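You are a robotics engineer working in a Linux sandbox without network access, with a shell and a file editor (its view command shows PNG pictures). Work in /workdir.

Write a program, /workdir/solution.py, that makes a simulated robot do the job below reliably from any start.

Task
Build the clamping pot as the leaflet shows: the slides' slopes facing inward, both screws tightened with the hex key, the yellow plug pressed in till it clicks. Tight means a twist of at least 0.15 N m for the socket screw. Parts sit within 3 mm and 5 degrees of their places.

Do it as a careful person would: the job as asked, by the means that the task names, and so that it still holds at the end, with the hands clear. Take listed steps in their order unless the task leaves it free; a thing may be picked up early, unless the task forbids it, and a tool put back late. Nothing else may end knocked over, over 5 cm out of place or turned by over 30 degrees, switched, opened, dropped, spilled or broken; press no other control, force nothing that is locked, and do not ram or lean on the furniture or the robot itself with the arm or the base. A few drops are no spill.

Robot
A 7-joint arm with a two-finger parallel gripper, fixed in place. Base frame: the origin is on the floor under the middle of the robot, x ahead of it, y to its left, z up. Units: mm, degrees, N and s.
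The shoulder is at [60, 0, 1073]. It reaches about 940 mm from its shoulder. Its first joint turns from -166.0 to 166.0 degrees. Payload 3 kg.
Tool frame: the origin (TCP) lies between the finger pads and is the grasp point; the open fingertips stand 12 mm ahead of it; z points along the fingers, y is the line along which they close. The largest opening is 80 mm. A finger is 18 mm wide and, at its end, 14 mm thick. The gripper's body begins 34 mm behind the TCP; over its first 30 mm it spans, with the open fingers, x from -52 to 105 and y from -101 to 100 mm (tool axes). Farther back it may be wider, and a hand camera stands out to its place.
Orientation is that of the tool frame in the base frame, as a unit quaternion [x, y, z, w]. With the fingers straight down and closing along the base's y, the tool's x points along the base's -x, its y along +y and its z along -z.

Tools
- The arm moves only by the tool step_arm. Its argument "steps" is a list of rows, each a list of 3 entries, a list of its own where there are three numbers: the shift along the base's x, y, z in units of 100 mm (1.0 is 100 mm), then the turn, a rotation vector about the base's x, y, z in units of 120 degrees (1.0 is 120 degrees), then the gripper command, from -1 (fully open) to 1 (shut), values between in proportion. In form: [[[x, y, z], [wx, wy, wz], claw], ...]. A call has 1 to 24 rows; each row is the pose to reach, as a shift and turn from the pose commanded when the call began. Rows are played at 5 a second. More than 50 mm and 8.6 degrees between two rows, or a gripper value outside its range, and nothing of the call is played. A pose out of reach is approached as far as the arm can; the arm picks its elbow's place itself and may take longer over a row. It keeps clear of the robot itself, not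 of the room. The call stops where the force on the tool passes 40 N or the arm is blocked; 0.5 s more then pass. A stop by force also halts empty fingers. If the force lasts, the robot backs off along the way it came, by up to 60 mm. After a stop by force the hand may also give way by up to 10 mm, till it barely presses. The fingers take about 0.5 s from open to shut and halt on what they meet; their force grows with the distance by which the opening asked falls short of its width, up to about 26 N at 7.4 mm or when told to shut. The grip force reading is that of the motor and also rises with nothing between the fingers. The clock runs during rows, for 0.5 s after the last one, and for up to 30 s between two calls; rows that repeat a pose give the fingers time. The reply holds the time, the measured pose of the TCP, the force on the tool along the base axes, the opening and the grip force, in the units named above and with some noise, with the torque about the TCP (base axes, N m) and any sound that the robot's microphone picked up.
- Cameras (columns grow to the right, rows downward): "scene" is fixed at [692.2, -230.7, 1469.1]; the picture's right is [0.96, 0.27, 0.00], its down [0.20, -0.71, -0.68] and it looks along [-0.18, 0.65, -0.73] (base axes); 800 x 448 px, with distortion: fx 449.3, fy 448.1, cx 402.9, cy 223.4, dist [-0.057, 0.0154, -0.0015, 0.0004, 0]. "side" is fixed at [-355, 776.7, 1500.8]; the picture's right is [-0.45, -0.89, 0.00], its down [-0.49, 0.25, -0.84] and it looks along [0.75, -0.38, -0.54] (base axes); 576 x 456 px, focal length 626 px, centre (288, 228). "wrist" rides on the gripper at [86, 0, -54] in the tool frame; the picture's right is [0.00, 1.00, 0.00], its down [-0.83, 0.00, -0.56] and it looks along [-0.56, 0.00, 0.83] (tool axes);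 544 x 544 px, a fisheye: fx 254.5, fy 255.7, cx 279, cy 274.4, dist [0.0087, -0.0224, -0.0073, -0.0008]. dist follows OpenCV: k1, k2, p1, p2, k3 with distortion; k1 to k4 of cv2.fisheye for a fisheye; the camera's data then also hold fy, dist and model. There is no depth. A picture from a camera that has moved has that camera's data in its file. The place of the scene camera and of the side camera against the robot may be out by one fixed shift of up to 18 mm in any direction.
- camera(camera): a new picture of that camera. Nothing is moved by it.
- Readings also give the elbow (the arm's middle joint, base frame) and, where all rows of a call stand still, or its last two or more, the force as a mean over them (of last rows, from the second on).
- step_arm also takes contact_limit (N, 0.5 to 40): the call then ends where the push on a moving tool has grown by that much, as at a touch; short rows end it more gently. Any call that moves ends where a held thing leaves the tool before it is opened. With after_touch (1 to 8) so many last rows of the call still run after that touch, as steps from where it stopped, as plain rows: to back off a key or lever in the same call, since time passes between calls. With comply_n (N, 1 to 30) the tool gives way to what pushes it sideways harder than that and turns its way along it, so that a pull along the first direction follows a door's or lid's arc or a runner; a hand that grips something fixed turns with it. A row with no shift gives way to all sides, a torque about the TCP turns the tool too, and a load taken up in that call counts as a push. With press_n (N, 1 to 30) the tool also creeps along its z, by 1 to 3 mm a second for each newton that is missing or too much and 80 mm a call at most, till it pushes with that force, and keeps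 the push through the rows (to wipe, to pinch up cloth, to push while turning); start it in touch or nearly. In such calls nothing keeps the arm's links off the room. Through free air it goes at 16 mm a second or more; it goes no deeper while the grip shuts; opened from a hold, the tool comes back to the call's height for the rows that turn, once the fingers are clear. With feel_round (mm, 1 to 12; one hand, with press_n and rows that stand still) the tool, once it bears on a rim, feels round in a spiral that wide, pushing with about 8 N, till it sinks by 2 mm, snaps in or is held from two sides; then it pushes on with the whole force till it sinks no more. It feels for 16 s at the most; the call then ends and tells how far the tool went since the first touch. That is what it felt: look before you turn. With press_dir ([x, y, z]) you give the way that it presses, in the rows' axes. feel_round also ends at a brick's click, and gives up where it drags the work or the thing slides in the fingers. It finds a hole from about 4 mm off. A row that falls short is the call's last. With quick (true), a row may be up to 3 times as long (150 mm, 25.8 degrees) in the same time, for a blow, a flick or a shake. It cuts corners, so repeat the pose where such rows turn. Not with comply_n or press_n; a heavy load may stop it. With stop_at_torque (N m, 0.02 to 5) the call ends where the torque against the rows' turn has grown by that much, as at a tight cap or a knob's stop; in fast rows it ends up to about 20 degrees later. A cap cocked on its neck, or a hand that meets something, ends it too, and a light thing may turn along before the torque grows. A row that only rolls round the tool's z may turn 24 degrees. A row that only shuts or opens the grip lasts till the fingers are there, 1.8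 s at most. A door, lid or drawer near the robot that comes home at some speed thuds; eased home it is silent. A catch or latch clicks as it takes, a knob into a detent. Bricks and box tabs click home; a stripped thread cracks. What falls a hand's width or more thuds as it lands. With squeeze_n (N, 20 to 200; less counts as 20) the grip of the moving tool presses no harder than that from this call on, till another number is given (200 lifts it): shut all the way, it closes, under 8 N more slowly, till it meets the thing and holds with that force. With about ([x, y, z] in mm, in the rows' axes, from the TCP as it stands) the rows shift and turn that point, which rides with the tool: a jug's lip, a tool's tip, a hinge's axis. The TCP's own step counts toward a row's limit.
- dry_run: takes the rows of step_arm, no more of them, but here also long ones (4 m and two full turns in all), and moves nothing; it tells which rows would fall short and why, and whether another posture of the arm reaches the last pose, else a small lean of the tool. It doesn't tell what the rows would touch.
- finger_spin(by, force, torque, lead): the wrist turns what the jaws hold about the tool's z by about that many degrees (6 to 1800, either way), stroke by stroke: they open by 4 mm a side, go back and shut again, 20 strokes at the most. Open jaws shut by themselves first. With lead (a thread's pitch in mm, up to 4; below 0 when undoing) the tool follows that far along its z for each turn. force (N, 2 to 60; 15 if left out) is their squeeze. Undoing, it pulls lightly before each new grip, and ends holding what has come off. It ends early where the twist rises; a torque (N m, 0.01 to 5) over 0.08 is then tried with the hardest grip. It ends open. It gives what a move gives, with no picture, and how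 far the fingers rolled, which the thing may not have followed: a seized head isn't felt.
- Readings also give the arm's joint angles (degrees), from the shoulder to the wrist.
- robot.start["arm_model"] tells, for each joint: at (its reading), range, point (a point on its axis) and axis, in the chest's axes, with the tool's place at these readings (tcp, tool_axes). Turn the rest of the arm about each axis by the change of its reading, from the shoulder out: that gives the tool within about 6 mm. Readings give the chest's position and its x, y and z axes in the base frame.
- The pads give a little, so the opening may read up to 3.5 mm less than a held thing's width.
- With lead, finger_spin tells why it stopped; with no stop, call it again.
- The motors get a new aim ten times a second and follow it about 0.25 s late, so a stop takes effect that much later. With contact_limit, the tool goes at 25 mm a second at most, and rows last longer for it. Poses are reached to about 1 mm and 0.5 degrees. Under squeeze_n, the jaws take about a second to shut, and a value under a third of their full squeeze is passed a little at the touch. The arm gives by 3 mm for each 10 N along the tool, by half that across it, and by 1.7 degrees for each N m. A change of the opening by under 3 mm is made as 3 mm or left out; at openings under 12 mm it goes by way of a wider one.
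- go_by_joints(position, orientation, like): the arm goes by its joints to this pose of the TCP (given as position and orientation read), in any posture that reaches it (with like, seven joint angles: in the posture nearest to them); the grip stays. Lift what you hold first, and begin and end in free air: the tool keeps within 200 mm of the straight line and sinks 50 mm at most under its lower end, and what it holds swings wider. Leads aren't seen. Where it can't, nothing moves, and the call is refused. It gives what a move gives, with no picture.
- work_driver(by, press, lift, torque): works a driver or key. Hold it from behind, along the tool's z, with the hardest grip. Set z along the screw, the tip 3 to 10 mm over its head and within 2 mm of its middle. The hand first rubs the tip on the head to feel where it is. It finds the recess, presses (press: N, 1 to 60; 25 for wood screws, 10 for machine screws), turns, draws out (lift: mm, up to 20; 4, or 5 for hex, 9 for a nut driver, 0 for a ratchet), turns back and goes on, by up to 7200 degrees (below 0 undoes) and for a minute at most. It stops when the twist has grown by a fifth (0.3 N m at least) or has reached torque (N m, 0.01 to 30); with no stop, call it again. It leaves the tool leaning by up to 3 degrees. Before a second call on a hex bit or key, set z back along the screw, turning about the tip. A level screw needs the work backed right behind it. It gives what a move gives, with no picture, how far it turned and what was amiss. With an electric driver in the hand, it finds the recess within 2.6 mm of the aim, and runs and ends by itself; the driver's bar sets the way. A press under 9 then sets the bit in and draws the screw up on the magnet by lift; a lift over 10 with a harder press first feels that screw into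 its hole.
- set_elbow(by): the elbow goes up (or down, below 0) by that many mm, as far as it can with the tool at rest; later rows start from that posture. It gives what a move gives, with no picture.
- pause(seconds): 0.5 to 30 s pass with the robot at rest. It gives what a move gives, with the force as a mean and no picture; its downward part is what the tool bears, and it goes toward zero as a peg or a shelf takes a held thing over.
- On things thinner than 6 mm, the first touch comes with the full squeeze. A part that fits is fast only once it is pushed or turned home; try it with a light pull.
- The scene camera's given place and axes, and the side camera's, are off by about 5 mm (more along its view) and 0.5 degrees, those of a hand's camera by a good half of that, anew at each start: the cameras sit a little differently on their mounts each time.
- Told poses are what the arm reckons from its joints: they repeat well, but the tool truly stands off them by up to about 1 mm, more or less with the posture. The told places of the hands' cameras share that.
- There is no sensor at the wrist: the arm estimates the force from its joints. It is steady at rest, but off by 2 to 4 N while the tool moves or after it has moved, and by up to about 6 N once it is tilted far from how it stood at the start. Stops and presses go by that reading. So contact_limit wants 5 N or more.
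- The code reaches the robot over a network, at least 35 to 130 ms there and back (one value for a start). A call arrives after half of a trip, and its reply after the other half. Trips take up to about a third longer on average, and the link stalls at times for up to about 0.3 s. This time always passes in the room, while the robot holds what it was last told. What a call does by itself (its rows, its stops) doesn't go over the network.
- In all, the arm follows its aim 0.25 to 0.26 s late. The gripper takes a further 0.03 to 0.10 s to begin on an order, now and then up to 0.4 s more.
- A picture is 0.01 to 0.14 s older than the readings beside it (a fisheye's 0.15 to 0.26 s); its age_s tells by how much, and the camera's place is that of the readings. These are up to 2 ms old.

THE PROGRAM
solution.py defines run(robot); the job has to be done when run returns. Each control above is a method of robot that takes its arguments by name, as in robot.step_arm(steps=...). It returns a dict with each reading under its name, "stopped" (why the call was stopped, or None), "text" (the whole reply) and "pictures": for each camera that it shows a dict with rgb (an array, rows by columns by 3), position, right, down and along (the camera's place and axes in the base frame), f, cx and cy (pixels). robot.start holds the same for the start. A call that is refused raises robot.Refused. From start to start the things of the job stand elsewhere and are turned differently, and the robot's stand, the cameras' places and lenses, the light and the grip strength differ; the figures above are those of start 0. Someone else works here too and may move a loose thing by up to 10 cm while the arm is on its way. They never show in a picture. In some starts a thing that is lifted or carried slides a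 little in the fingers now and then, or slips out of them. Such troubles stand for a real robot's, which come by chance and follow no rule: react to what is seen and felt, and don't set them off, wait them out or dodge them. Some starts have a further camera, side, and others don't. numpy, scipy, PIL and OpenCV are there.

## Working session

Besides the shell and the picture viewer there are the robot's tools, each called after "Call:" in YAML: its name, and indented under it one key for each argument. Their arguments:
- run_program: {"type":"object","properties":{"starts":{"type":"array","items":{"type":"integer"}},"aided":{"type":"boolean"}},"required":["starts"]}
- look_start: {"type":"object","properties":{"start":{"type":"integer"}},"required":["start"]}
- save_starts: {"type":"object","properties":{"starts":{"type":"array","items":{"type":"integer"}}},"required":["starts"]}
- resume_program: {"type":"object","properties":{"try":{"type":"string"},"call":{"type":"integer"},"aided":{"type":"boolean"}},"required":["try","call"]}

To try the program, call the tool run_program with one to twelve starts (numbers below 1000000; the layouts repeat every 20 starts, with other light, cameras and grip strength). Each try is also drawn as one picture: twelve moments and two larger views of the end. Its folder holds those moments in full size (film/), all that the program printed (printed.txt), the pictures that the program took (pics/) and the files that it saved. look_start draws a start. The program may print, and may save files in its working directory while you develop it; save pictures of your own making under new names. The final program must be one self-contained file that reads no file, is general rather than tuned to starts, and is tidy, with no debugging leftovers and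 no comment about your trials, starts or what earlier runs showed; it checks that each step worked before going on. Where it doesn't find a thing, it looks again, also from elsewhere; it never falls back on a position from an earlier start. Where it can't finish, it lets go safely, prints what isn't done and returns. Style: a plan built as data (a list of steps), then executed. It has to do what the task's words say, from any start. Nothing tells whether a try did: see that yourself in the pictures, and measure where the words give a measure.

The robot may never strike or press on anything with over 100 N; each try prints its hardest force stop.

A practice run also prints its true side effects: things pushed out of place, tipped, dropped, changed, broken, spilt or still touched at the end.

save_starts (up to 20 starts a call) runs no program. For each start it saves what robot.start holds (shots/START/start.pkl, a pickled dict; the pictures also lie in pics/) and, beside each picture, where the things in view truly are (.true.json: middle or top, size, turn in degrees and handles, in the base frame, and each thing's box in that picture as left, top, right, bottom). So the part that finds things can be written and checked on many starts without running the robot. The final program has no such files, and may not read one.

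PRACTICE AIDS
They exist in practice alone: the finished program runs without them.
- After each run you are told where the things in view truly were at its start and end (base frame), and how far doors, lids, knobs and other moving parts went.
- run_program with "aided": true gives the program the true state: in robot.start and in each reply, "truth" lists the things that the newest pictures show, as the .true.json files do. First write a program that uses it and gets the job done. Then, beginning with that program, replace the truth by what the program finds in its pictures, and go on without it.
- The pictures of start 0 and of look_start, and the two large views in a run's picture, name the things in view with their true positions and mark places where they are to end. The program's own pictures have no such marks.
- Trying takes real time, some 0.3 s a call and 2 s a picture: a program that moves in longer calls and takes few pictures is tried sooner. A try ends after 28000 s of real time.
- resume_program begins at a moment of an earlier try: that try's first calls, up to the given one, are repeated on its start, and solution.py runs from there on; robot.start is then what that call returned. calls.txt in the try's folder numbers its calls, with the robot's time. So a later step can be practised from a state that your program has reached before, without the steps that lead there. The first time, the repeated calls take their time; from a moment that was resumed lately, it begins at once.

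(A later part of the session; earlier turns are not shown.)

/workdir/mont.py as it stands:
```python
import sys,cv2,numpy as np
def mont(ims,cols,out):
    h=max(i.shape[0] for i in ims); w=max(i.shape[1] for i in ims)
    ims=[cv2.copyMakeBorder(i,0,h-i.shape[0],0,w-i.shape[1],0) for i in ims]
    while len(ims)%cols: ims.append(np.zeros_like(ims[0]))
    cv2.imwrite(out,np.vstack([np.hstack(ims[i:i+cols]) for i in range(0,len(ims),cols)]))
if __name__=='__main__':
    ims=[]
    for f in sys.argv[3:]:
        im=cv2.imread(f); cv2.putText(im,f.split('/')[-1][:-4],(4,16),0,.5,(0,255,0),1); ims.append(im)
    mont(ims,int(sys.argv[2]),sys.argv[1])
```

```bash
cd /workdir; cat src/50_find*
```

```text
# ---------------------------------------------------------------- finding the kit

def disc(radius):
    size = int(np.ceil(radius))
    kernel = (np.hypot(*np.mgrid[-size:size + 1, -size:size + 1]) <= radius).astype(np.float32)
    return kernel / kernel.sum()


def spot(image, inner, outer):
    """How much more of the image lies within inner cells of each cell than in the ring out to outer."""
    within, all_of = (cv2.filter2D(image.astype(np.float32), -1, disc(r)) for r in (inner, outer))
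    return within - (all_of * outer ** 2 - within * inner ** 2) / (outer ** 2 - inner ** 2)


def kit_guesses(views):
    """Places to look for the housing: it stands between the blue cover and the red springs."""
    points = grid(np.array([0, 0, BENCH_GUESS + 30]), 1000, 4)
    guesses = []
    for view in views:
        shown = view.within(view.project(points), 1)
        blue, red = (view.sample(view.mask(colour), points) * shown for colour in ("blue", "red"))
        round_blue = spot(blue, 16.5, 25)
        springs = cv2.filter2D(np.minimum(np.maximum(spot(red, 2.5, 6), 0), red), -1, disc(24))
        for index in peaks(round_blue, 0.4, 20)[:3]:
            apart = np.linalg.norm(points - points[index], axis=-1)
            beside = springs * (apart > 280) * (apart < 480)
            middle = points[beside >= 0.9 * beside.max()].mean(0) if beside.max() > 0.005 else points[index]
            guesses.append((round_blue[index] + min(20 * beside.max(), 0.5), (points[index] + middle) / 2))
    return [place for _, place in sorted(guesses, key=lambda guess: -guess[0])]


def ring_pairs(view, centre, reach):
    """Poses of the things that have two green rings on a diagonal, as the housing and the cover do."""
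    points = grid(centre, reach, 1.0)
    green = view.sample(view.mask("green"), points) * view.within(view.project(points))
    score = spot(green, 8.5, 14)
    rings = [(score[index], points[index]) for index in peaks(score, 0.04, 10)[:12]]
    pairs = [(min(s, t), upright((a + b) / 2, heading(b - a) - 45))
             for (s, a), (t, b) in itertools.combinations(rings, 2)
             if abs(np.linalg.norm(b - a) / np.hypot(2 * HOLE, 2 * HOLE) - 1) < 0.15]
    return [pose for _, pose in sorted(pairs, key=lambda pair: -pair[0])]


def find_housing(view, centre, reach, yaw=None):
    """The housing's pose from one view; of its two like headings, the one nearer to yaw."""
    for pose in ring_pairs(view, centre, reach):
        if view.sample(view.mask("blue"), carry(pose, ring(50, 24))).mean() < 0.2:
            if yaw is not None and abs(wrap(heading(pose[:, 0]) - yaw)) > 90:
                pose = pose @ upright((0, 0, 0), 180)
            pose, agree = fit(HOUSING, pose, [view], [5, 5, 15, 0.3, 0.3, 4], (8, 6, 4, 3, 2, 1.5))
            if agree > 0.5:
                return pose
    return None


def votes(views, points, measure, things=(), near=np.inf, doubt=0.3):
    """The mean of measure(view, points) at each point of a grid, over the views that show that point.

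    With more doubt, it takes more and nearer views to come up to that mean.
    """
    total, count = np.zeros((2, *points.shape[:2]), np.float32)
    coarse = points[1::3, 1::3]
    for view in views:
        distance = np.linalg.norm(coarse - view.eye, axis=-1)
        weight = 300 ** 2 / (distance ** 2 + 150 ** 2) * (distance < near)
        weight[weight > 0] *= view.shows(coarse[weight > 0], things, -1)
        weight = cv2.resize(weight, points.shape[1::-1])
        if weight.any():
            total[weight > 0] += weight[weight > 0] * measure(view, points[weight > 0])
            count += weight
    return total / (count + doubt)


def colour_at(colour):
    return lambda view, points: view.sample(view.mask(colour), points)


def find_slab(kind, views, housing, known, favour):
    """The tray or the mat, by the colour just inside its rim against that just outside.

    favour tells of a pose how much else speaks for it, as against the one that is turned end for end.
    """
    half, height = kind.shape.solids[0].corners[:, :2].max(0), -kind.shape.corners[:, 2].min()
    points = grid(housing[:3, 3] + Z * (height - HOUSING_HEIGHT), 520, 4)
    seen = votes(views, points, colour_at(kind.colour), known)
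    seen *= heights(known, points * (1, 1, 0)) == 0
    guesses = []
    for yaw in range(0, 180, 5):
        outside = (abs(grid(np.zeros(3), 180, 4) @ turn(Z * yaw))[..., :2] - half).max(-1)
        inner, outer = (outside > -16) & (outside <= 0), (outside > 4) & (outside < 20)
        score = cv2.filter2D(seen, -1, (inner / inner.sum() - outer / outer.sum()).astype(np.float32))
        guesses.append((score.max(), upright(points.reshape(-1, 3)[score.argmax()], yaw)))
    score, pose = max(guesses, key=lambda guess: guess[0])
    fits = [fit(kind.shape, pose @ upright((0, 0, 0), flip), views, [6, 6, 1, 0.1, 0.1, 3], (7, 5, 3, 2), known)
            for flip in (0, 180)]
    pose, agree = max(fits, key=lambda found: found[1] + favour(found[0]))
    return Thing(kind, pose) if score > 0.3 and agree > 0.3 else None


def find_leaflet(views, housing):
    """The leaflet's pose, from the two blue pictures in its lowest row."""
    points = grid(housing[:3, 3] + Z * (LEAFLET_PICTURES[0][2] - HOUSING_HEIGHT), 440, 3)
    blue = votes(views, points, colour_at("blue"))
    score = spot(blue, 8, 16)
    found, span = [], np.subtract(*LEAFLET_PICTURES[::-1])
    for first, second in itertools.permutations([points[index] for index in peaks(score, 0.15, 20)[:5]], 2):
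        pose = upright(first, heading(second - first) - heading(span)) @ pose_of(-np.array(LEAFLET_PICTURES[0]))
        faces_housing = carry(inverse(pose), housing[:3, 3])[1] < 0
        if faces_housing and abs(np.linalg.norm(second - first) - np.linalg.norm(span)) < 20:
            found.append(fit(LEAFLET, pose, views, [8, 8, 0.5, 0.1, 0.1, 3], (10, 7, 4, 2)))
    pose, agree = max(found, key=lambda pair: pair[1], default=(None, 0))
    return Thing(KINDS["leaflet"], pose) if agree > 0.25 else None


def heights(things, points):
    """The height of the highest of the things over each point of a level grid at height 0; 0 where there is none."""
    tops = np.zeros(points.shape[:2])
    for thing in things:
        for solid in thing.shape.solids:
            corners = carry(thing.pose, solid.corners)
            columns, rows = (slice(*np.searchsorted(line, (ends.min(), ends.max())))
                             for line, ends in ((points[0, :, 0], corners[:, 0]), (points[:, 0, 1], corners[:, 1])))
            if tops[rows, columns].size:
                tops[rows, columns] = np.maximum(tops[rows, columns], solid.tops(thing.pose, points[rows, columns]))
    return tops


# ---------------------------------------------------------------- finding the parts

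SURE, LIKELY, POSSIBLE = 0.64, 0.45, 0.3        # how well a part matches the pictures
FLAT, LEANING = (3, 3, 0.2, 0.7, 0.7, 10), (3, 3, 3, 10, 10, 10)        # how far the pose of a part may be out


def pin_at(view, points):
    """How well the sides and the rim of a pin that stood on each of the points would match the edges in the view."""
    grey = np.log(view.smooth().mean(2) + 12)
    slopes = np.dstack([cv2.Sobel(grey, -1, 1, 0), cv2.Sobel(grey, -1, 0, 1)]) / 0.2

    def edge(pixels, outward):
        slope, outward = np.mean([sample(slopes, at) for at in pixels], axis=0), unit(outward)
        askew = slope[..., 0] * outward[..., 1] - slope[..., 1] * outward[..., 0]
        return np.clip(abs((slope * outward).sum(-1)) - abs(askew), -1, 1)

    across = unit(np.cross(points - view.eye, Z))
    foot, top = view.project(points), view.project(points + 30 * Z)
    side, back = (view.project(points + 30 * Z + way) - top for way in (across, np.cross(Z, across)))
    sides = [edge([foot + (top - foot) * share + way for share in (0.3, 0.5, 0.7, 0.85)], way)
             for way in (-3.8 * side, 3.8 * side)]
    rim = [edge([top + way], way) for way in (x * side + y * back for x, y, _ in ring(3.6, 8))]
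    return np.min(sides, axis=0) + 2 * np.mean(rim, axis=0)


def streaks(shine, step, yaw):
    """How much each cell of a level grid looks like the middle of the streak of light on a pin that lies along yaw."""
    def mean_at(ahead, aside):
        cells = abs(grid(np.zeros(3), 30, step) @ turn(Z * yaw) - (ahead, aside, 0))
        kernel = (cells[..., 0] < 5) & (cells[..., 1] < 2.5)
        return cv2.filter2D(shine, -1, (kernel / kernel.sum()).astype(np.float32))

    around = [mean_at(*offset) for offset in ((-24, 0), (24, 0), (0, -9), (0, 9))]
    return np.min([mean_at(ahead, 0) for ahead in (-9, 0, 9)], axis=0) - np.max(around, axis=0)


def pin_guesses(kind, views, points, free, step, things, square):
    """Places where a pin may stand or lie, each with its rest and heading; the likeliest of each sort first."""
    edges = votes(views, points + 22 * Z, lambda view, at: pin_at(view, at - 22 * Z), things, 280, 5)
    shine = votes(views, points + 6 * Z, colour_at("shiny"), things, 340)
    yaws = range(0, 180, 12)
    lying = np.array([streaks(shine, step, yaw) for yaw in yaws])
    yield [(points[index], [(-Z, square)]) for index in peaks((edges + spot(edges, 1, 4)) * free, 0.4, 12 / step)]
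    best = lying.argmax(0)
    yield [(points[index], [(X, yaws[best[index]])]) for index in peaks(lying.max(0) * free, 0.2, 12 / step)]


def colour_guesses(kind, views, points, free, step, things, square):
    """Places where there is a spot of the kind's colour, the likeliest first, each with all rests and headings."""
    flat = kind.resting(kind.rests[0][0])
    seen = votes(views, points + Z * carry(flat, kind.middle)[2], colour_at(kind.colour), things, 340)
    size = np.sqrt(np.prod(np.ptp(carry(flat, kind.painted.corners), axis=0)[:2])) / 2
    ways = [(down, square + yaw) for down, period in kind.rests for yaw in np.arange(0, period or 1, kind.grain)]
    score = spot(seen, size / step, (1.3 * size + 6) / step)
    yield [(points[index], ways) for index in peaks(score * free, 0.1, 0.8 * kind.radius / step)]


def guesses(kind, views, centre, reach, supports, others):
    """Groups of poses that a part of that kind may have, each with the shifts by which they may be out."""
    trays = [thing.pose for thing in supports if thing.kind.name == "tray"]
    nests, square = [tray @ nest for tray in trays for nest in kind.nests], sum(heading(tray[:, 0]) for tray in trays)
    for place, poses in itertools.groupby(nests, key=lambda pose: tuple(pose[:2, 3].round())):
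        if np.abs(place - centre[:2]).max() < reach:
            yield list(poses), np.zeros((1, 3))
    step = 4 if kind.radius > 22 else 2 if kind.colour else 1.5
    points = grid(np.r_[centre[:2], 0], reach, step)
    crowd, points[..., 2] = heights(others, points), heights(supports, points)
    search, shifts = colour_guesses if kind.colour else pin_guesses, grid(np.zeros(3), 10, 1.25).reshape(-1, 3)
    for ranking in search(kind, views, points, crowd <= points[..., 2], step, supports + others, square):
        for place, ways in ranking[:2 + min(int(reach / 40), 2 * kind.count + 2)]:
            for height in np.unique(heights(supports, grid(place * (1, 1, 0), 7, 7)).round(1)):
                yield [kind.resting(down, np.r_[place[:2], height], yaw) for down, yaw in ways], shifts


def fill(kind, poses, shifts, view, cells=40):
    """For each pose and shift, how much more of the kind's colour lies inside the outline than just outside."""
    middle = carry(poses[0], kind.middle)
    centre = view.project(middle)
    outlines = [view.project(np.array([carry(pose, solid.corners) for pose in poses])) - centre
                for solid in kind.painted.solids]
    cell = max(abs(pixels).max() for pixels in outlines) / (cells / 2 - 4)
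    kernels = np.zeros((len(poses), cells * cells), np.float32)
    for index in range(len(poses)):
        inside = np.zeros((cells, cells), np.uint8)
        for pixels in outlines:
            sixteenths = ((pixels[index] / cell + cells / 2) * 16).astype(np.int32)
            cv2.fillConvexPoly(inside, cv2.convexHull(sixteenths), 1, shift=4)
        outside = cv2.dilate(inside, np.ones((5, 5))) - inside
        kernels[index] = (inside / inside.sum() - outside / outside.sum()).ravel()
    window = (np.dstack(np.mgrid[:cells, :cells][::-1]).reshape(-1, 2) - cells / 2) * cell
    windows = np.float32(view.project(middle + shifts)) + np.float32(window[:, None])
    scores = kernels @ sample(view.mask(kind.colour), windows)
    for score, pose in zip(scores, poses) if len(kind.greens) else ():
        marks = view.project(carry(pose, kind.greens)[:, None] + shifts)
        score += (sample(view.mask("green"), marks) - sample(view.mask(kind.colour), marks) + 1).mean(0)
    return scores


def colour_steps(view, shape, colour, pose, things, reach):
    """The points of the outline that show, and how much more of the colour lies just inside each than just outside."""
    points, pixels, _, normals = outline(view, shape, pose, things, True)
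    inside, outside = (sample(view.mask(colour), pixels + side * normals) for side in (-reach, reach))
    return points, inside - outside


def contrast(paints, pose, views, things):
    """The share of the outlines of coloured shapes along which their colour ends."""
    steps = [colour_steps(view, *paint, pose, things, 2.5)[1] for view in views for paint in paints]
    return ramp(np.concatenate([[0], *steps]), 0.03, 0.3).mean()


def best_views(views, point, things, near):
    """The nearest views that show the point, from different directions."""
    chosen = []
    for view in sorted(views, key=lambda view: np.linalg.norm(view.eye - point)):
        if len(chosen) == 4 or np.linalg.norm(view.eye - point) >= near:
            break
        new_side = all(angle_between(view.eye - point, other.eye - point) > 10 for other in chosen)
        if new_side and view.shows(point + ring(3, 4), things, -1).all():
            chosen.append(view)
    return chosen


def settle(kind, pose, views, things, spread=FLAT):
    """The part that is near that pose, with a score from 0 to 1 for how well it matches the views."""
    paints = [(kind.painted, kind.colour)] + ([(kind.shaft, "black")] if kind.shaft else [])
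    if kind.colour:
        pose, agree = fit(kind.painted, pose, views, spread, (7, 4, 2.5), things, kind.colour)
    if kind.shaft and spread is LEANING:
        swung = [pose @ about(kind.middle, X * angle) for angle in np.arange(-21, 22, 1.5)]
        pose = max(swung, key=lambda pose: contrast(paints[1:], pose, views, ()))
    if kind.crisp:
        pose, agree = fit(kind.shape, pose, views, spread, (3.5, 2, 1.5), things)
    return Thing(kind, pose, agree * (contrast(paints, pose, views, things) if kind.colour else 1))


def best_of(things):
    return max(things, key=lambda thing: thing.score)


def shortlist(kind, poses, shifts, views, things, most=10):
    """Returns a score, the poses that suit the colours best, each with its best shift, and the views to go by."""
    near_top = carry(poses[0], kind.middle) + Z * 0.3 * np.ptp(kind.painted.corners @ poses[0][2, :3])
    views = best_views(views, near_top, things, 250 + 6 * kind.radius)
    if len(views) < 2 or not kind.colour:
        return float(len(views) > 1), poses[:most], views
    scores = np.mean([fill(kind, poses, shifts, view) for view in views], axis=0)
    best, chosen = scores.max(), []
    for index in np.argsort(-scores.max(1)):
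        if len(chosen) == min(most, 2 + len(poses) // 24) or scores[index].max() < best - 0.2 * abs(best):
            break
        if all(np.linalg.norm(change_between(poses[index], other)[3:]) > 1.6 * kind.grain for other in chosen):
            chosen.append(shifted(poses[index], shifts[scores[index].argmax()]))
    return best + (len(shifts) == 1), chosen, views


def overlap(thing, other):
    """Whether the two would fill the same space."""
    return any((solid.gaps(carry(inverse(a.pose), b.middle)) < 2).all()
               for a, b in ((thing, other), (other, thing)) for solid in a.shape.solids)


def stands(part):
    return part.pose[2, 2] > 0.95


def alike(thing, other, shift, angle):
    """Whether two parts of one kind lie in the same place and the same way, to within that shift and angle."""
    kind = thing.kind
    axes = [2] if len(kind.twins) > 2 else [0, 2]
    turned = min(max(angle_between((thing.pose @ twin)[:3, axis], other.pose[:3, axis]) for axis in axes)
                 for twin in kind.twins)
    return np.linalg.norm(thing.middle - other.middle) < shift and turned < angle


def detect(kind, views, centre, reach, supports, others):
    """What may be parts of that kind within reach of the centre, the surest first."""
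    found, things = [], supports + others
    lists = [shortlist(kind, *guess, views, things) for guess in guesses(kind, views, centre, reach, supports, others)]
    for promise, poses, seen_in in sorted(lists, key=lambda entry: -entry[0]):
        sure = [thing for thing in found if thing.score > SURE]
        if promise <= 0.2 or len(sure) >= kind.count:
            break
        if not any(overlap(Thing(kind, poses[0]), thing) for thing in sure):
            part = best_of(settle(kind, pose, seen_in, things) for pose in poses)
            floats = part.bottom > heights(supports, grid(part.middle * (1, 1, 0), 3, 3)).max() + 3
            found.append(replace(part, score=part.score * (0.7 if floats else 1)))
    parts = []
    for thing in sorted(found, key=lambda thing: -thing.score):
        if thing.score > 0.12 and not any(overlap(thing, other) for other in others + parts):
            parts.append(thing)
    return parts


@functools.lru_cache(maxsize=None)
def attitudes(kind):
    """Rotations that are spread evenly over the ways in which a part can lie or lean."""
    step = np.clip(kind.grain, 12, 20)
    count, spins = int(360 ** 2 / np.pi / step ** 2), np.arange(0, 360 / len(kind.twins) - 4, step)
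    axes = [level(137.5 * i) * np.sqrt(1 - z * z) + Z * z for i, z in enumerate(np.linspace(-1, 1, count))]
    rotations = [swing(Z, axis) @ turn(Z * spin) for axis in axes for spin in spins]
    downs = np.array([twin[:3, :3] @ unit(down) for down, _ in kind.rests for twin in kind.twins])
    return [rotation for rotation in rotations if (downs @ -rotation[2]).max() > 0.7]


def tumbles(part, views, things):
    """Poses near the part's place, at any height and slant, from which it is worth fitting its shape."""
    def at(middle, rotations):
        return [pose_of(middle - rotation @ kind.middle, rotation) for rotation in rotations]

    kind = part.kind
    if not kind.colour:
        tilts = [turn(unit(np.cross(part.pose[:3, 2], Z)) * tilt) @ part.pose[:3, :3] for tilt in (0, -20, 20)]
        return [pose for up in (0, 4, 8, 12) for pose in at(part.middle + up * Z, tilts)]
    rotations, near = attitudes(kind), np.array([-1, 0, 1]) * kind.radius / 10
    wide = box(*[np.linspace(-10, 10, 9)] * 2, np.linspace(-8, 20, 10)) * max(1, kind.radius / 30)
    rough = shortlist(kind, at(part.middle, rotations[::1 + len(rotations) // 120]), wide, views, things)[1][0]
    return shortlist(kind, at(carry(rough, kind.middle), rotations), box(near, near, near), views, things)[1]


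def examine(part, views, things):
    """The part as close views show it: as it was thought to lie, unless another pose suits them better."""
    def shown(thing):
        return sum(len(outline(view, kind.shape, thing.pose, things, False)[0]) for view in views) + 1

    def merit(thing):
        sunk = thing.bottom < min(part.bottom, ground) - 2
        return 0 if sunk else thing.score * np.sqrt(min(1, shown(thing) / shown(part)))

    kind, slabs = part.kind, [thing for thing in things if thing.kind.name in ("bench", "tray", "mat")]
    seldom_flat = kind.shaft and not stands(part)
    if part.score > 0.5 and not seldom_flat:
        return part
    ground = heights(slabs, grid(part.middle * (1, 1, 0), kind.radius, kind.radius / 2)).min()
    poses = [part.pose, *(tumbles(part, views, things) if part.score < 0.55 else ())]
    rival = max((settle(kind, pose, views, things, LEANING) for pose in poses), key=merit)
    rival = settle(kind, rival.pose, views, things, LEANING)
    return rival if seldom_flat or merit(rival) > part.score + 0.08 and not alike(rival, part, 2, 5) else part
```

```bash
cd /workdir; cat src/70_bench*; cat lib.py
```

```text
# ---------------------------------------------------------------- the robot at the bench

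ELBOW_ROOM = Shape().body(drum(35, 3, 30))
ROUND_VIEWS = ((0, 0, 165), (-85, 5, 165), (-85, 30, 165), (0, -20, 200), (85, 5, 165), (85, 30, 165))
TALL_PARTS, SMALL_PARTS = ["cover", "key", "plug", "bush"], ["slide", "spring", "screw", "pin"]


class Mishap(Exception):
    """Something went wrong that a new try may put right."""


class Trouble(Exception):
    """Something that the robot could not put right."""


class Bench:
    """What the robot knows of the bench, and how it gets to know it."""

    def __init__(self, robot):
        self.arm = Arm(robot)
        self.fixtures, self.loose, self.views = {}, [], []
        self.fitted = []        # the parts that are in the pot, in the housing's axes
        self.load = None        # the part in the fingers, in the tool's axes
        self.known = False      # whether the list of loose parts is up to date
        self.searches = 0       # how many surveys there have been since a part was last taken
        self.letdowns = []      # parts that could not be taken where they seemed to be
        self.key_yaw = None     # the heading of the key's handle when it was first seen standing

    @property
    def housing(self):
        return self.fixtures["housing"].pose

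    @property
    def floor(self):
        """The height of the bench's top."""
        return self.fixtures["bench"].pose[2, 3] if self.fixtures else BENCH_GUESS

    def in_pot(self, kind):
        return [part for part in self.fitted if part.kind is kind]

    def count(self, kind):
        return len(self.in_pot(kind))

    def built(self):
        return [Thing(part.kind, self.housing @ part.pose) for part in self.fitted]

    def supports(self):
        """The things that parts can lie on, and all else that stands on the bench."""
        things = self.things()
        supports = [thing for thing in things if thing.kind.name in ("bench", "housing", "tray", "mat", "cover")]
        return supports, [thing for thing in things if thing not in supports]

    def things(self, but=None):
        return [*self.fixtures.values(), *self.built(), *(thing for thing in self.loose if thing is not but)]

    def listed(self, kind):
        return [thing for thing in self.loose if thing.kind is kind]

    def key_rooms(self):
        """Where the key's handle may be. Till it has been seen, that is over either end of the tray."""
        twins = turns(180)[:2 if self.key_yaw is None else 1] if "tray" in self.fixtures else []
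        return [Thing(KINDS["key's room"], self.fixtures["tray"].pose @ twin) for twin in twins]

    def room(self, *others):
        """What the hand has to keep clear of on its way."""
        return Room([*self.things(), *self.key_rooms(), *others])

    def free_places(self, but):
        """Open places before the housing where a part can be put down, the handiest first.

        The tray's front end tells how far the bench is sure to go.
        """
        def ahead(points):
            return (centre - points) @ self.fixtures.get("leaflet", tray).pose[:3, 1]

        def cost(place):
            awkward = abs(np.linalg.norm(place - SHOULDER) - 600) - 3 * np.linalg.norm(place - centre)
            return awkward + ahead(place) + 5 * max(0, ahead(place) - front)

        tray, room, centre = self.fixtures["tray"], Room(self.things(but)), self.housing[:3, 3] - Z * HOUSING_HEIGHT
        front = ahead(tray.corners).max()
        places = [place for radius in (150, 190) for place in ring(radius, 24, centre) if 0 < ahead(place) < front + 30]
        return sorted((place for place in places if room.clearance(ELBOW_ROOM, pose_of(place), Z, 1) >= 1), key=cost)

    def travel(self, goal, exactly=True):
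        def path():
            return route(self.room(), arm.aim, goal, arm.opening, self.load, self.housing[2, 3] + 45)

        arm = self.arm
        arm.raise_elbow()
        if not arm.reaches(*(poses := path())):
            arm.unwind()
            poses = path()
        arrived = arm.move(*poses, step=30 if self.load else 45, settle=2, dwell=1)
        if not arrived and (exactly or "out of reach" not in arm.text):
            self.known = False
            raise Mishap(arm.stopped or "the arm fell short")

    def look_from(self, poses):
        views = []
        self.arm.grip(80)
        while poses:
            poses = sorted(poses, key=lambda pose: len(between(self.arm.aim, pose)))
            self.travel(poses.pop(0), exactly=False)
            views.append(self.arm.look())
        return views

    def find_housing(self):
        """Looks where the first pictures suggest, and then all round the robot."""
        arm = self.arm
        places = kit_guesses([View(picture) for picture in arm.robot.start["pictures"].values()])[:4]
        looks = [(place, 300) for place in places] + [(level(angle) * 620, 400) for angle in range(120, -121, -30)]
        for place, distance in looks:
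            place = np.r_[place[:2], BENCH_GUESS + HOUSING_HEIGHT]
            pose = arm.pose_to_see(place, heading(place - SHOULDER), 5, distance)
            if strain(pose) < 0:
                arm.move(shifted(pose, Z * max(0, arm.aim[2, 3] - pose[2, 3])), pose, settle=2)
                housing = find_housing(arm.look(), place, 330)
                if housing is not None and self.calibrate(housing):
                    return
        raise Trouble("the housing was not found")

    def calibrate(self, housing):
        """Looks at the housing from all sides, which tells its place and the camera's."""
        arm, centre, views = self.arm, housing[:3, 3], []
        for yaw, tilt, distance in ROUND_VIEWS:
            pose = arm.pose_to_see(centre, heading(centre - SHOULDER) + yaw, tilt, distance)
            if strain(pose) < 0:
                arm.move(pose, settle=2)
                views.append(arm.look())
        sightings = [(view, find_housing(view, centre, 80, heading(housing[:, 0]))) for view in views]
        sightings = [pair for pair in sightings if pair[1] is not None]
        if len(sightings) < 3:
            return False
        arm.mount, housing = calibrate(*zip(*sightings), arm.mount)
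        for view in views:
            view.pose = view.tool @ arm.mount
        self.views = views
        self.fixtures = {"bench": Thing(KINDS["bench"], shifted(housing, -Z * HOUSING_HEIGHT)),
                         "housing": Thing(KINDS["housing"], housing)}
        return True

    def favour(self, tray):
        """How much speaks for a tray pose: the orange handle over its holder at first, and later how it lay before."""
        if self.key_yaw is not None:
            return tray[:3, 0] @ self.fixtures["tray"].pose[:3, 0]
        handle = grid(Thing(KINDS["key's room"], tray).middle, 32, 4)
        return 2 * votes(self.views, handle, colour_at("orange")).mean()

    def find_fixtures(self):
        fixtures = self.fixtures
        known = [fixtures["housing"]]
        leaflet = find_leaflet(self.views, self.housing) or fixtures.get("leaflet")
        known += [leaflet] if leaflet else []
        slabs = [find_slab(KINDS[name], self.views, self.housing, known, self.favour) for name in ("tray", "mat")]
        for thing in (leaflet, *slabs):
            if thing:
                fixtures[thing.kind.name] = thing
        if leaflet and "mat" in fixtures:
            mat = fixtures["mat"].pose[:3, 3] - Z * MAT_HEIGHT
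            outward = leaflet.pose[:3, 0] * np.sign(leaflet.pose[:3, 0] @ (mat - self.housing[:3, 3]))
            fixtures["other job"] = Thing(KINDS["other job"], upright(mat + OWN_SPACE * outward, heading(outward)))

    def look_at(self, spots, targets, distance, earlier, times, least, subjects=()):
        """New pictures, till the spots have been seen that many times from about that distance."""
        possible = [self.arm.view_from(pose) for pose in view_poses(self.arm, self.room(*subjects), targets, distance)]
        hiders = [thing for thing in self.things() if thing not in subjects]
        chosen = choose_views(earlier, possible, spots, hiders, times, 1.2 * distance, least)
        return self.look_from([view.tool for view in chosen])

    def scan(self, margin, distance, times):
        """Takes pictures till the bench is well seen out to that far from the kit, and finds the fixtures in them."""
        points = grid(self.housing[:3, 3] * (1, 1, 0), 600, 20)
        kit = [thing for name, thing in self.fixtures.items() if name in ("housing", "tray", "mat")]
        away = 20 * ndimage.distance_transform_edt(heights(kit, points) == 0)
        points[..., 2] = heights(list(self.fixtures.values()), points)
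        in_reach = np.linalg.norm(points[..., :2] - SHOULDER[:2], axis=2) < 900
        wanted = in_reach & (away <= margin + 70 * (3 - len(kit))) & (points[..., 2] < self.floor + 65)
        targets = points[::4, ::4][wanted[::4, ::4]] * (1, 1, 0) + Z * self.floor
        self.views += self.look_at(points[wanted] + 6 * Z, targets, distance, self.views, times, 3.0)
        self.find_fixtures()

    def look_closely(self, part):
        """Pictures of the part from near by, and from different sides."""
        radius, views = part.kind.radius, []
        spots = part.middle + ring(0.7 * radius, 6) + Z * 0.5 * (part.corners[:, 2].max() - part.middle[2])
        for distance in 110 + radius * np.array([1, 3, 6]):
            views += self.look_at(spots, [part.middle], distance, views, 2.5, 0.3, [part])
            rays = [view.eye - part.middle for view in views]
            if any(angle_between(*pair) > 25 for pair in itertools.combinations(rays, 2)):
                break
        return views

    def confirm(self, part):
        """A part that is not on the list, as close pictures show it. If it is not there, its score tells so.

        Shadows spoil close pictures more than far ones, so its earlier score still counts if it is found unmoved.
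        """
        kind, views = part.kind, self.look_closely(part)
        if len(views) < 2:
            return replace(part, score=0)
        found = detect(kind, views, part.middle, 25 + kind.radius, *self.supports())
        seen = examine(best_of([*found[:1], settle(kind, part.pose, views, self.things())]), views, self.things())
        if seen.score > 0.12 and alike(seen, part, 3, 15):
            seen.score = max(seen.score, (seen.score + part.score) / 2)
        return seen

    def credible(self, part):
        """After fruitless searches, even a faint match is worth a try."""
        return part.score > POSSIBLE * 0.86 ** max(0, self.searches - 1)

    def doubt(self, part):
        """How often such a part could not be taken from that place."""
        return sum(np.linalg.norm(other.middle - part.middle) < 8 for other in self.letdowns if other.kind is part.kind)

    def take_stock(self, names, thorough):
        """Lists the loose parts of these kinds. If thorough, it takes a close look at those that are in doubt."""
        self.loose = [thing for thing in self.loose if thing.kind.name not in names]
        for kind in (KINDS[name] for name in names):
            missing, parts = kind.count - self.count(kind), []
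            found = detect(kind, self.views, self.housing[:3, 3], 420, *self.supports()) if missing else []
            for part in sorted(found, key=self.doubt)[:missing + 3]:
                if sum(other.score > min(LIKELY, 1.5 * part.score) for other in parts) < missing:
                    seen = self.confirm(part) if thorough and (part.score < LIKELY or self.doubt(part)) else part
                    if not self.credible(seen):
                        self.letdowns += [part] * thorough
                    elif not any(overlap(seen, other) for other in parts):
                        parts.append(seen)
            self.loose += sorted(parts, key=lambda part: 0.1 * self.doubt(part) - part.score)[:missing]
        for key in filter(stands, self.listed(KINDS["key"])):
            self.note_key(key)

    def note_key(self, key):
        if self.key_yaw is None:
            self.key_yaw = heading(key.pose[:, 0])

    def survey(self):
        """Finds the fixtures and all loose parts. After a fruitless time it looks farther, and from more sides."""
        again, self.searches = self.searches, self.searches + 1
        if again > 5:
            raise Trouble("something is missing or out of reach")
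        if self.fixtures:
            self.views = []
        else:
            self.find_housing()
            self.find_fixtures()
        self.scan(50, 260, 1)
        if not all(name in self.fixtures for name in ("tray", "mat", "leaflet")):
            self.scan(120 + 40 * again, 260, 2)
        if "tray" not in self.fixtures:
            raise Mishap("the tray was not found")
        for handle in [room.middle for room in self.key_rooms()]:
            self.views += self.look_at(ring(25, 6, handle + 14 * Z), [handle], 200, self.views, 2.5, 0.5)
        self.find_fixtures()
        self.take_stock(TALL_PARTS, False)
        self.scan(90 + 40 * again, 190, 2.5 + 0.5 * min(again, 2))
        self.take_stock(TALL_PARTS + SMALL_PARTS, False)
        for name in TALL_PARTS + SMALL_PARTS:
            parts = [part for part in self.listed(KINDS[name]) if part.score > LIKELY and not self.doubt(part)]
            if len(parts) + self.count(KINDS[name]) < KINDS[name].count:
                self.take_stock([name], True)
        self.known = True
import re,copy,glob,pickle,json,sys,time
for _f in sorted(glob.glob('/workdir/'+__import__('os').environ.get('SRC','src')+'/*.py')): exec(compile(open(_f).read(),_f,'exec'))
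np.set_printoptions(precision=2,suppress=True,linewidth=200)
sys.path.insert(0,'/workdir')
from mont import mont
def draw(view,items,scale=2,crop=None,gain=1.4,things=(),outline=False):
    im=cv2.resize(np.clip(view.image[...,::-1]*gain,0,255).astype(np.uint8),None,fx=scale,fy=scale,interpolation=cv2.INTER_CUBIC)
    for shape,pose in items:
        P,_=shape.edges_from(carry(inverse(pose),view.eye),outline)
        P=carry(pose,P)
        P=P[view.shows(P,things)]
        for u in (view.project(P)+.5)*scale-.5: cv2.circle(im,(int(round(u[0])),int(round(u[1]))),1 if scale>1.2 else 0,(255,0,255),-1)
    if crop is not None:
        c=(view.project(np.array(crop[0],float))*scale).astype(int); r=int(crop[1]*scale)
        im=cv2.copyMakeBorder(im,r,r,r,r,0)[max(c[1],0):c[1]+2*r,max(c[0],0):c[0]+2*r]
    return np.ascontiguousarray(im)
TRUTHS={int(k):v for k,v in json.load(open('/workdir/truths.json')).items()}
def true(s,name): return [t for t in TRUTHS[s%20] if name in t['name']]
def load(s):
    d=pickle.load(open(glob.glob(f'/workdir/runs/00[56]_start{s}/views.pkl')[0],'rb'))
    return [View(v['pic'],v['tool'],v['w'],d['mount']) for v in d['views']],d
def runviews(run):
    d=pickle.load(open(glob.glob(f'/workdir/runs/{run}*/views.pkl')[0],'rb'))
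    V=[View(v['pic'],v['tool'],v['w'],d['mount']) for v in d['views']]
    for v,e in zip(V,d['views']): v.tag=e['tag']
    return V,d
def tcpcrop(v,size=320,r=95,items=(),z=8): return cv2.resize(draw(v,items,scale=4,crop=(carry(v.tool,Z*z),r),gain=1.4),(size,size),interpolation=cv2.INTER_AREA)
def survey(s):
    d=pickle.load(open(glob.glob(f'/workdir/runs/01[56]_start{s%20+20}/views.pkl')[0],'rb'))
    V=[View(v['pic'],v['tool'],v['w'],d['mount']) for v in d['views']]
    return V,{k:Thing(KINDS[k],p) for k,p in d['fixtures'].items()}
def dataset(run):
    d=pickle.load(open(glob.glob(f'/workdir/runs/{run}/views.pkl')[0],'rb'))
    V=[View(v['pic'],v['tool'],v['w'],d['mount']) for v in d['views']]
    for v,e in zip(V,d['views']): v.tag=e['tag']
    b=Bench.__new__(Bench); b.arm=Arm.__new__(Arm); b.arm.mount=d['mount']; b.fitted=[]; b.load=None
    b.fixtures={k:Thing(KINDS[k],p) for k,p in d['fixtures'].items()}; b.views=[v for v in V[1:] if v.tag=='scan']
    b.loose=[Thing(KINDS[n],p,sc) for n,p,sc in d.get('loose',[])]
    return b,V
def log(run):
    d=pickle.load(open(glob.glob(f'/workdir/runs/{run}/log.pkl')[0],'rb')); files=sorted(glob.glob(f'/workdir/runs/{run}/pics/*_wrist.png'),key=lambda f:int(f.split('/')[-1].split('_')[0]))[1:]
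    class L(list):
        def __getitem__(s,i):
            if isinstance(i,slice): return [s[k] for k in range(*i.indices(len(s)))]
            e=list.__getitem__(s,i)
            if 'view' not in e:
                p=dict(e['pic'],rgb=cv2.imdecode(e['pic']['jpg'],1) if 'jpg' in e['pic'] else cv2.imread(files[i])[...,::-1].copy()); v=View(p,e['tool'],e['w'],d['mount']); v.e=e; v.tag=e['tag']; e['view']=v
            return e['view']
    V=L(d['views']); V.raw=d['views']; return V
def bench_at(v):
    e=v.e; b=Job.__new__(Job); b.arm=Arm.__new__(Arm); b.arm.mount=inverse(v.tool)@v.pose; b.arm.first_picture=dict(e['pic'],rgb=v.image); b.arm.pose=b.arm.aim=v.tool; b.arm.opening=e['w']
    b.fixtures={k:Thing(KINDS[k],p) for k,p in e['fixtures'].items()}; b.loose=[Thing(KINDS[n],p,sc) for n,p,sc in e['loose']]
    b.fitted=[Thing(KINDS[n],p) for n,p in e['fitted']]; b.load=e['load'] and Thing(KINDS[e['load'][0]],e['load'][1]); return b
def tr(v,name): return [(x['centre'],x['tilt'],x['yaw']) for x in v.e.get('truth',[]) if name in x['name']]
```

```bash
cd /workdir; cat src/80_job* src/90_plan*
```

```text
# ---------------------------------------------------------------- building the pot

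@dataclass
class Fitting:
    """Where the parts of one kind go, and how they get there."""
    kind: Kind
    seats: list             # their poses in the axes of the base
    lead: list              # the offsets from the seat (outward, up) that they pass; at the last one they are let go
    most_lean: float        # of the tool as it brings them
    slack: float            # how far short of each offset they may stop
    feel: float = 3.0       # how far round they are felt into their hole if they stop sooner
    base: str = "housing"


# Heights above the housing: the top of a loose screw, the key's tip in a tight one, the top of the seated plug.
HEAD_TOP, TIGHT_TIP, PLUG_TOP = 32.0, 25.5, 43.5


def outward(seat):
    return level(heading(seat[:3, 3]))


class Job(Bench):
    """The steps of the job."""

    def __init__(self, robot):
        super().__init__(robot)
        self.upset = False      # whether the hand has yet to be freed after a mishap
        self.taken = None       # the move by which the load was taken
        self.width = None       # the opening as the fingers closed on it
        self.tight = []
        self.clicked = False
        self.key_as_found = False

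    # ------------------------------------------------------------ taking and letting go

    def choose(self, kind, moves_of):
        """A part of that kind that is really there, and a move for it that the arm can make."""
        def urgency(part):
            return np.linalg.norm((part.middle - self.housing[:3, 3])[:2]) > 80, self.doubt(part), part.rest

        for listed in sorted(self.listed(kind), key=urgency):
            self.loose.remove(listed)
            part = self.confirm(listed)
            if not self.credible(part):
                self.letdowns.append(listed)
                break
            self.loose.insert(0, part)
            moves = iter(moves_of(part))
            tried = list(itertools.islice(moves, 2 * self.doubt(part)))
            for move in itertools.chain(itertools.islice(moves, 12), tried):
                end = move.goal @ inverse(move.held)
                if self.arm.reaches(shifted(move.tool, move.way[-1]), move.tool, shifted(end, 40 * Z), end):
                    return part, move
            self.letdowns.append(part)
        self.known = False
        raise Mishap(f"no {kind.name} could be taken")

    def close_on(self, part, move):
        def fail(reason):
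            self.letdowns.append(part)
            raise Mishap(f"{reason} the {part.kind.name}")

        arm = self.arm
        arm.grip(move.opening)
        self.travel(shifted(move.tool, move.way[-1]))
        seen = settle(part.kind, part.pose, [arm.look()], self.things(part), (0.7, 0.7, 0.1, 0.1, 0.1, 1))
        if seen.score < 0.2 and not self.doubt(part):
            fail("the camera lost sight of")
        tool = shifted(move.tool, (seen.middle - part.middle).clip(-1.5, 1.5) * (seen.score > POSSIBLE))
        way = [shifted(tool, shift) for shift in move.way]
        if not arm.creep(*way[-2::-1], tool):
            if np.linalg.norm(arm.pose[:3, 3] - tool[:3, 3]) > 2.5:
                self.known = self.doubt(part) != 1
                arm.move(*(pose for pose in way if pose[2, 3] > arm.pose[2, 3]), step=15)
                fail("the fingers met something beside")
            arm.move(shifted(arm.pose, 0.6 * Z))
        arm.grip(0)
        if abs(arm.opening + 1 - move.width) > 2.5:
            self.known = arm.opening > 3
            arm.grip(move.opening)
            arm.move(*way, step=15)
            fail("the fingers did not close on")
        self.loose.remove(part)
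        miss = carry(inverse(arm.pose), tool[:3, 3]) * (1, 0, 1)
        self.taken = replace(move, tool=tool, held=shifted(move.held, miss))
        self.load, self.width, self.searches, arm.heard = Thing(part.kind, self.taken.held), arm.opening, 0, ""

    def take(self, part, move):
        self.close_on(part, move)
        self.arm.move(*(shifted(self.taken.tool, shift) for shift in move.way), step=15)
        self.check_grip()

    def holding(self):
        return self.load is not None and self.arm.opening > self.width - 3 and "left the tool" not in self.arm.text

    def check_grip(self):
        if not self.holding():
            raise Mishap(f"the {self.load.kind.name} slipped out")

    def lead_in(self, poses, slack, feel):
        """Creeps through the poses with the load, going on from wherever it touches. Returns whether it got there."""
        arm = self.arm
        arm.move(poses[0], step=8, settle=2)
        offset = (poses[0] - arm.pose)[:3, 3].clip(-1, 1) * (np.linalg.norm(arm.force) < 6)
        for pose in poses[1:]:
            self.check_grip()
            arm.creep(shifted(pose, offset))
            if feel and self.holding() and arm.pose[2, 3] > pose[2, 3] + slack:
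                arm.play([arm.aim] * 4, press_n=9, feel_round=feel, press_dir=[0, 0, -1])
            self.check_grip()
            if arm.pose[2, 3] > pose[2, 3] + slack:
                return False
            if arm.stopped:
                offset = (arm.pose - pose)[:3, 3] * (1, 1, 0)
        return True

    def let_go(self):
        """Opens the fingers a little and draws them up. Returns the part as it was when they opened."""
        arm = self.arm
        part, self.load = Thing(self.load.kind, arm.pose @ self.load.pose), None
        if arm.force[2] > 6:
            arm.move(arm.pose)
        arm.grip(self.width + 1 + RELEASE)
        arm.move(shifted(arm.aim, 45 * Z), step=15)
        return part

    def put_back(self):
        """Returns the load to where it was taken. The key is turned across, so that it leaves the plug free."""
        move, kind = self.taken, self.load.kind
        if kind is KINDS["key"] and stands(Thing(kind, move.tool @ move.held)):
            self.check_key()
            tray, grip = self.fixtures["tray"].pose, inverse(self.load.pose)
            self.insert(KEY_BACK, min(KEY_BACK.seats, key=lambda seat: strain(tray @ seat @ grip)))
        else:
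            self.travel(shifted(move.tool, move.way[-1]))
            self.lead_in([shifted(move.tool, shift) for shift in (*move.way[::-1], 0.5 * Z)], 9, 4 * bool(kind.nests))
        self.loose.insert(0, self.let_go())

    def recover(self):
        """Gets the hand into the open, and puts back what it still holds."""
        arm, dropped = self.arm, self.load and not self.holding()
        arm.move(shifted(arm.aim, Z * max(10, self.floor + 110 - arm.aim[2, 3])), step=15)
        if dropped or self.load and not self.holding():
            self.load, self.known = None, False
        if self.load:
            self.put_back()
            self.letdowns.append(self.loose[0])
        self.upset = False

    def withdraw(self):
        """Leaves whatever is still in the fingers on what is under it, and lifts the hand clear."""
        arm = self.arm
        if self.holding():
            arm.creep(shifted(arm.aim, Z * (self.floor - arm.aim[2, 3])))
            self.let_go()
        arm.move(shifted(arm.aim, Z * max(0, self.floor + 250 - arm.aim[2, 3])))

    # ------------------------------------------------------------ fitting parts

    def see(self, name, view):
        """The housing's or the tray's pose as the view shows it, which takes out the error of the arm's posture."""
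        fixture = self.fixtures[name]
        shape = COVER if name == "housing" and self.count(KINDS["cover"]) else fixture.shape
        hiders = [thing for thing in (*self.built(), *self.loose) if thing.shape is not shape]
        hiders.append(Thing(self.load.kind, view.tool @ self.load.pose))
        narrow, wide = ((1, 1, 0.5, 0.1, 0.1, 0.4), (3, 2, 1.5)), ((5, 5, 0.5, 0.1, 0.1, 3), (12, 8, 5, 3, 2, 1.5))
        for spread, windows in (narrow, wide):
            pose, agree = fit(shape, fixture.pose, [view], spread, windows, hiders)
            if agree > 0.35:
                if np.linalg.norm(change_between(fixture.pose, pose)) > 2:
                    fixture.pose = pose
                return pose
        self.known = False
        raise Mishap(f"the {name} is not where it stood")

    def insert(self, fitting, seat):
        """Carries the load to a seat and leads it in."""
        def path(base):
            grip = inverse(self.load.pose)
            return [base @ shifted(seat, away * outward(seat) + up * Z) @ grip for away, up in fitting.lead]

        self.travel(shifted(path(self.fixtures[fitting.base].pose)[0], 8 * Z))
        self.check_grip()
        if not self.lead_in(path(self.see(fitting.base, self.arm.look())), fitting.slack, fitting.feel):
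            raise Mishap(f"the {fitting.kind.name} did not go in")

    def bring(self, fitting, seats):
        """Brings a part into one of the seats and returns that seat, or puts it down where it can be held better."""
        kind, drop, base = fitting.kind, fitting.lead[-1][1] * Z, self.fixtures[fitting.base].pose

        def moves_of(part):
            goals = [shifted(base @ seat, drop) for seat in seats]
            places = self.free_places(part)[:2 + self.doubt(part)]
            return Planner(self.things(part)).choices(part, goals, fitting.most_lean, places)

        part, move = self.choose(kind, moves_of)
        self.take(part, move)
        if move.settled is not None:
            tool = move.goal @ inverse(self.load.pose)
            self.travel(shifted(tool, 25 * Z))
            self.lead_in([shifted(tool, 12 * Z), tool], np.inf, 0)
            self.let_go()
            self.loose.insert(0, Thing(kind, move.settled))
            return None
        seat = inverse(base) @ shifted(move.goal, -drop)
        self.insert(fitting, seat)
        self.let_go()
        return seat

    def fit_part(self, fitting):
        """Fits one part, and looks whether it is in its seat."""
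        kind = fitting.kind
        free = [seat for seat in fitting.seats
                if not any(alike(Thing(kind, seat), part, 5, 180) for part in self.in_pot(kind))]
        if (seat := self.bring(fitting, free)) is None:
            return
        meant, self.known = Thing(kind, self.housing @ seat), False
        views = self.look_closely(meant)
        seen = examine(settle(kind, meant.pose, views, self.things(), (1.5, 1.5, 1.5, 4, 4, 4)), views, self.things())
        self.known = seen.score > 0.15
        if not self.known or not alike(seen, meant, 4.5, 14):
            self.loose.insert(0, seen)
            raise Mishap(f"the {kind.name} is not in its seat")
        self.fitted.append(Thing(kind, seat))

    # ------------------------------------------------------------ the key and the plug

    def key_moves(self, key):
        """Moves that take a standing key by its handle, from straight above, and turn it to the way it first stood."""
        if not stands(key):
            return []
        handle, yaw, held = carry(key.pose, KEY_GRIP * Z), heading(key.pose[:, 0]), pose_of(KEY_GRIP * Z, DOWN)
        self.note_key(key)
        twists = 0, wrap(self.key_yaw - yaw, 180)
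        pairs = [[pose_of(handle, tool_turn(yaw + flip + twist)) for twist in twists] for flip in (0, 180)]
        pairs.sort(key=lambda pair: (len(between(*pair)), max(map(strain, pair))))
        return [Move(start, [(KEY_DEPTH + 20) * Z], 40, 18.5, held, end @ held) for start, end in pairs]

    def fallen_keys(self):
        return [key for key in self.listed(KINDS["key"]) if not stands(key)]

    def key_is_out(self):
        """Whether the key is in the hand, or lies where it may yet be picked up."""
        in_hand = self.load is not None and self.load.kind is KINDS["key"]
        return in_hand or any(self.doubt(key) < 3 for key in self.fallen_keys())

    def stand_key_up(self):
        if (seat := self.bring(KEY_UP, KEY_UP.seats)) is not None:
            self.loose.append(Thing(KINDS["key"], self.fixtures["tray"].pose @ seat))

    def see_key(self, view):
        """Finds by its black tip how far the key has swung in the fingers, and returns that angle."""
        def match(swung):
            pose = view.tool @ pose_of(rotation=turn(Y * swung)) @ self.taken.held
            points, steps = colour_steps(view, KEY_TIP, "black", pose, (), 1.5)
            bands = (steps[abs(points[:, 2] - height) < half] for height, half in ((0, 1), (5, 3), (13, 5)))
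            end, *sides = (band.sum() / max(6, len(band)) for band in bands)
            return end * ramp(min(sides), 0.05, 0.25)

        swung = max(np.arange(-12, 12.1, 0.2), key=match)
        swung *= match(swung) > 0.15
        self.load = Thing(self.load.kind, pose_of(rotation=turn(Y * swung)) @ self.taken.held)
        return swung

    def key_over(self, tip, yaw):
        """The tool pose that has the key's tip at that point."""
        return pose_of(tip - tool_turn(yaw) @ self.load.pose[:3, 3], tool_turn(yaw))

    def check_key(self):
        """Looks at the key's tip with bare cover behind it. Returns the view, and how far the key has swung."""
        yaw = heading(self.housing[:3, 3] - SHOULDER) + 45
        yaw += wrap(heading(self.housing[:, 0]) - yaw, 90)
        self.travel(self.key_over(self.housing[:3, 3] + 26 * level(yaw) + (COVER_DISC + 35) * Z, yaw))
        self.check_grip()
        view = self.arm.look()
        return view, self.see_key(view)

    def set_key(self, hole):
        """Brings the key's tip a little over a screw's head."""
        view, swung = self.check_key()
        if abs(swung) > 1.8:
            raise Mishap("the key has swung in the fingers")
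        tip = carry(self.see("housing", view), (*hole, HEAD_TOP + 6))
        above = self.key_over(tip, heading(self.housing[:3, 3] - SHOULDER) + 45)
        self.arm.move(shifted(above, 10 * Z), above, step=6, settle=2)
        self.check_grip()

    def draw_key(self, rise):
        """Lifts the key out of the socket. If it sticks, the twist that is left in it is eased."""
        arm = self.arm
        above = arm.aim[:3, 3] + rise * Z
        for limit in (12, 12, 16, 25):
            if arm.move(pose_of(above, arm.aim[:3, :3]), step=2, contact_limit=limit):
                return
            arm.move(nudged(arm.pose, np.array([0, 0, -0.5, 0, 0, 1.5])))
        raise Mishap("the key sticks in the screw")

    def tighten(self):
        """Tightens one screw, once the key is in the hand."""
        if self.fallen_keys():
            return self.stand_key_up()
        if not self.load:
            return self.take(*self.choose(KINDS["key"], self.key_moves))
        arm, hole, misses = self.arm, SCREW_HOLES[len(self.tight)], 0
        for _ in range(8):
            self.set_key(hole)
            arm.read(arm.robot.work_driver(by=3600, press=10, lift=5, torque=0.6))
            arm.lose_aim()
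            tip, why = carry(inverse(self.housing) @ arm.pose, self.load.pose[:3, 3])[2], arm.stopped or ""
            self.check_grip()
            self.draw_key(max(4, HEAD_TOP + 10 - tip))
            if ("twist" in why or "torque" in why) and tip < TIGHT_TIP:
                return self.tight.append(hole)
            misses = misses + 1 if why else 0
            if misses == 3:
                break
        raise Mishap("the key did not get the screw tight")

    def return_key(self):
        return self.put_back() if self.load else self.stand_key_up()

    def restore_key(self):
        """Twists the key in its holder till it is seen to stand as it did at first."""
        if self.fallen_keys():
            return self.stand_key_up()
        key, move = self.choose(KINDS["key"], self.key_moves)
        self.key_as_found = abs(wrap(heading(key.pose[:, 0]) - self.key_yaw, 180)) < 10
        if not self.key_as_found:
            self.close_on(key, move)
            self.arm.move(pose_of(self.arm.aim[:3, 3], (move.goal @ inverse(move.held))[:3, :3]), settle=2)
            self.loose.append(self.let_go())

    def press_plug(self):
        arm, centre = self.arm, self.housing[:3, 3]
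        tool = pose_of(centre + Z * (PLUG_TOP + 12), tool_turn(heading(centre - SHOULDER)))
        arm.grip(16)
        self.travel(shifted(tool, 12 * Z))
        arm.creep(shifted(tool, Z))
        for force in (24, 30):
            arm.play([arm.aim] * 12, press_n=force)
            self.clicked = "snap" in arm.heard or "click" in arm.heard
            if self.clicked:
                break
        arm.move(shifted(arm.aim, 30 * Z), step=10, settle=2)
        if not self.clicked:
            raise Mishap("the plug did not click")


# ---------------------------------------------------------------- the plan

CHANNELS = [upright((0, 0, 0), yaw) for yaw in range(0, 360, 90)]
BUSH_IN = Fitting(KINDS["bush"], [pose_of((0, 0, -12.5))], [(0, 20), (0, 0.5)], 45, slack=9)
SLIDES_IN = Fitting(KINDS["slide"], [channel @ pose_of((25.9, 0, 0.5)) for channel in CHANNELS],
                    [(5, 14), (5, 2), (0, 2), (0, 0.7)], 15, slack=2.5)
SPRINGS_IN = Fitting(KINDS["spring"], [channel @ pose_of((47.9, 0, 0.5), turn(90 * Y)) for channel in CHANNELS],
                     [(6, 20), (6, 9), (-2, 9), (-2, 2.7)], 15, slack=2.5, feel=0)
PINS_IN = Fitting(KINDS["pin"], [pose_of((*hole, -11.5)) for hole in DOWEL_HOLES], [(0, 19), (0, 0.5)], 55, slack=8)
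COVER_ON = Fitting(KINDS["cover"], [np.eye(4)], [(0, 26), (0, 0.3)], 25, slack=12)
SCREWS_IN = Fitting(KINDS["screw"], [pose_of((*hole, -1)) for hole in SCREW_HOLES], [(0, 26), (0, 4)], 55, slack=10)
PLUG_IN = Fitting(KINDS["plug"], [pose_of((0, 0, 25.8))], [(0, 14), (0, 1.5)], 45, slack=2.5)
KEY_BACK = Fitting(KINDS["key"], [upright((*KEY_HOLDER, -18), yaw) for yaw in (0, 180)],
                   [(0, KEY_DEPTH + 12), (0, 0.5)], 0, slack=14, feel=5, base="tray")
KEY_UP = Fitting(KINDS["key"], KINDS["key"].nests[::4],
                 [(0, KEY_DEPTH + 10), (0, 18)], 55, slack=8, feel=5, base="tray")


@dataclass(eq=False)
class Step:
    title: str
    action: Callable        # gets the step a bit further
    done: Callable
    tries: int              # how many actions it may take in all


def fitting_step(title, fitting):
    kind, count = fitting.kind, fitting.kind.count
    return Step(title, lambda job: job.fit_part(fitting), lambda job: job.count(kind) == count, 15 + 8 * count)


PLAN = [
    Step("free the hand", Job.recover, lambda job: not job.upset, 60),
    Step("find the parts", Job.survey, lambda job: job.known, 40),
    fitting_step("put the bush into the bore", BUSH_IN),
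    fitting_step("put the slides into the channels, slopes inward", SLIDES_IN),
    fitting_step("put the springs behind the slides", SPRINGS_IN),
    fitting_step("put the pins into the green holes", PINS_IN),
    fitting_step("put the cover on the pins", COVER_ON),
    fitting_step("put the screws into their holes", SCREWS_IN),
    Step("tighten both screws with the hex key", Job.tighten, lambda job: len(job.tight) == len(SCREW_HOLES), 24),
    Step("put the key back", Job.return_key, lambda job: not job.key_is_out(), 12),
    fitting_step("put the plug into the cover", PLUG_IN),
    Step("press the plug in till it clicks", Job.press_plug, lambda job: job.clicked, 3),
    Step("leave the key as it stood", Job.restore_key, lambda job: job.key_as_found, 12),
]


def run(robot):
    """Always works on the first step that is not done, so that a mishap leads back to the steps that put it right."""
    job, tries = Job(robot), collections.Counter()
    while to_do := [step for step in PLAN if not step.done(job)]:
        step = to_do[0]
        tries[step] += 1
        try:
            if tries[step] > step.tries:
                raise Trouble("it did not work after many tries")
            step.action(job)
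            if step.done(job):
                print(f"Done: {step.title}.")
        except (Mishap, robot.Refused) as mishap:
            print(f"Mishap: {mishap}.")
            job.upset = True
        except Exception as trouble:        # a Trouble, or anything unforeseen
            print(f"Stopped: {trouble}. Not done: {'; '.join(step.title for step in to_do)}.")
            with contextlib.suppress(Mishap, robot.Refused):
                job.recover()
            break
    job.withdraw()
```

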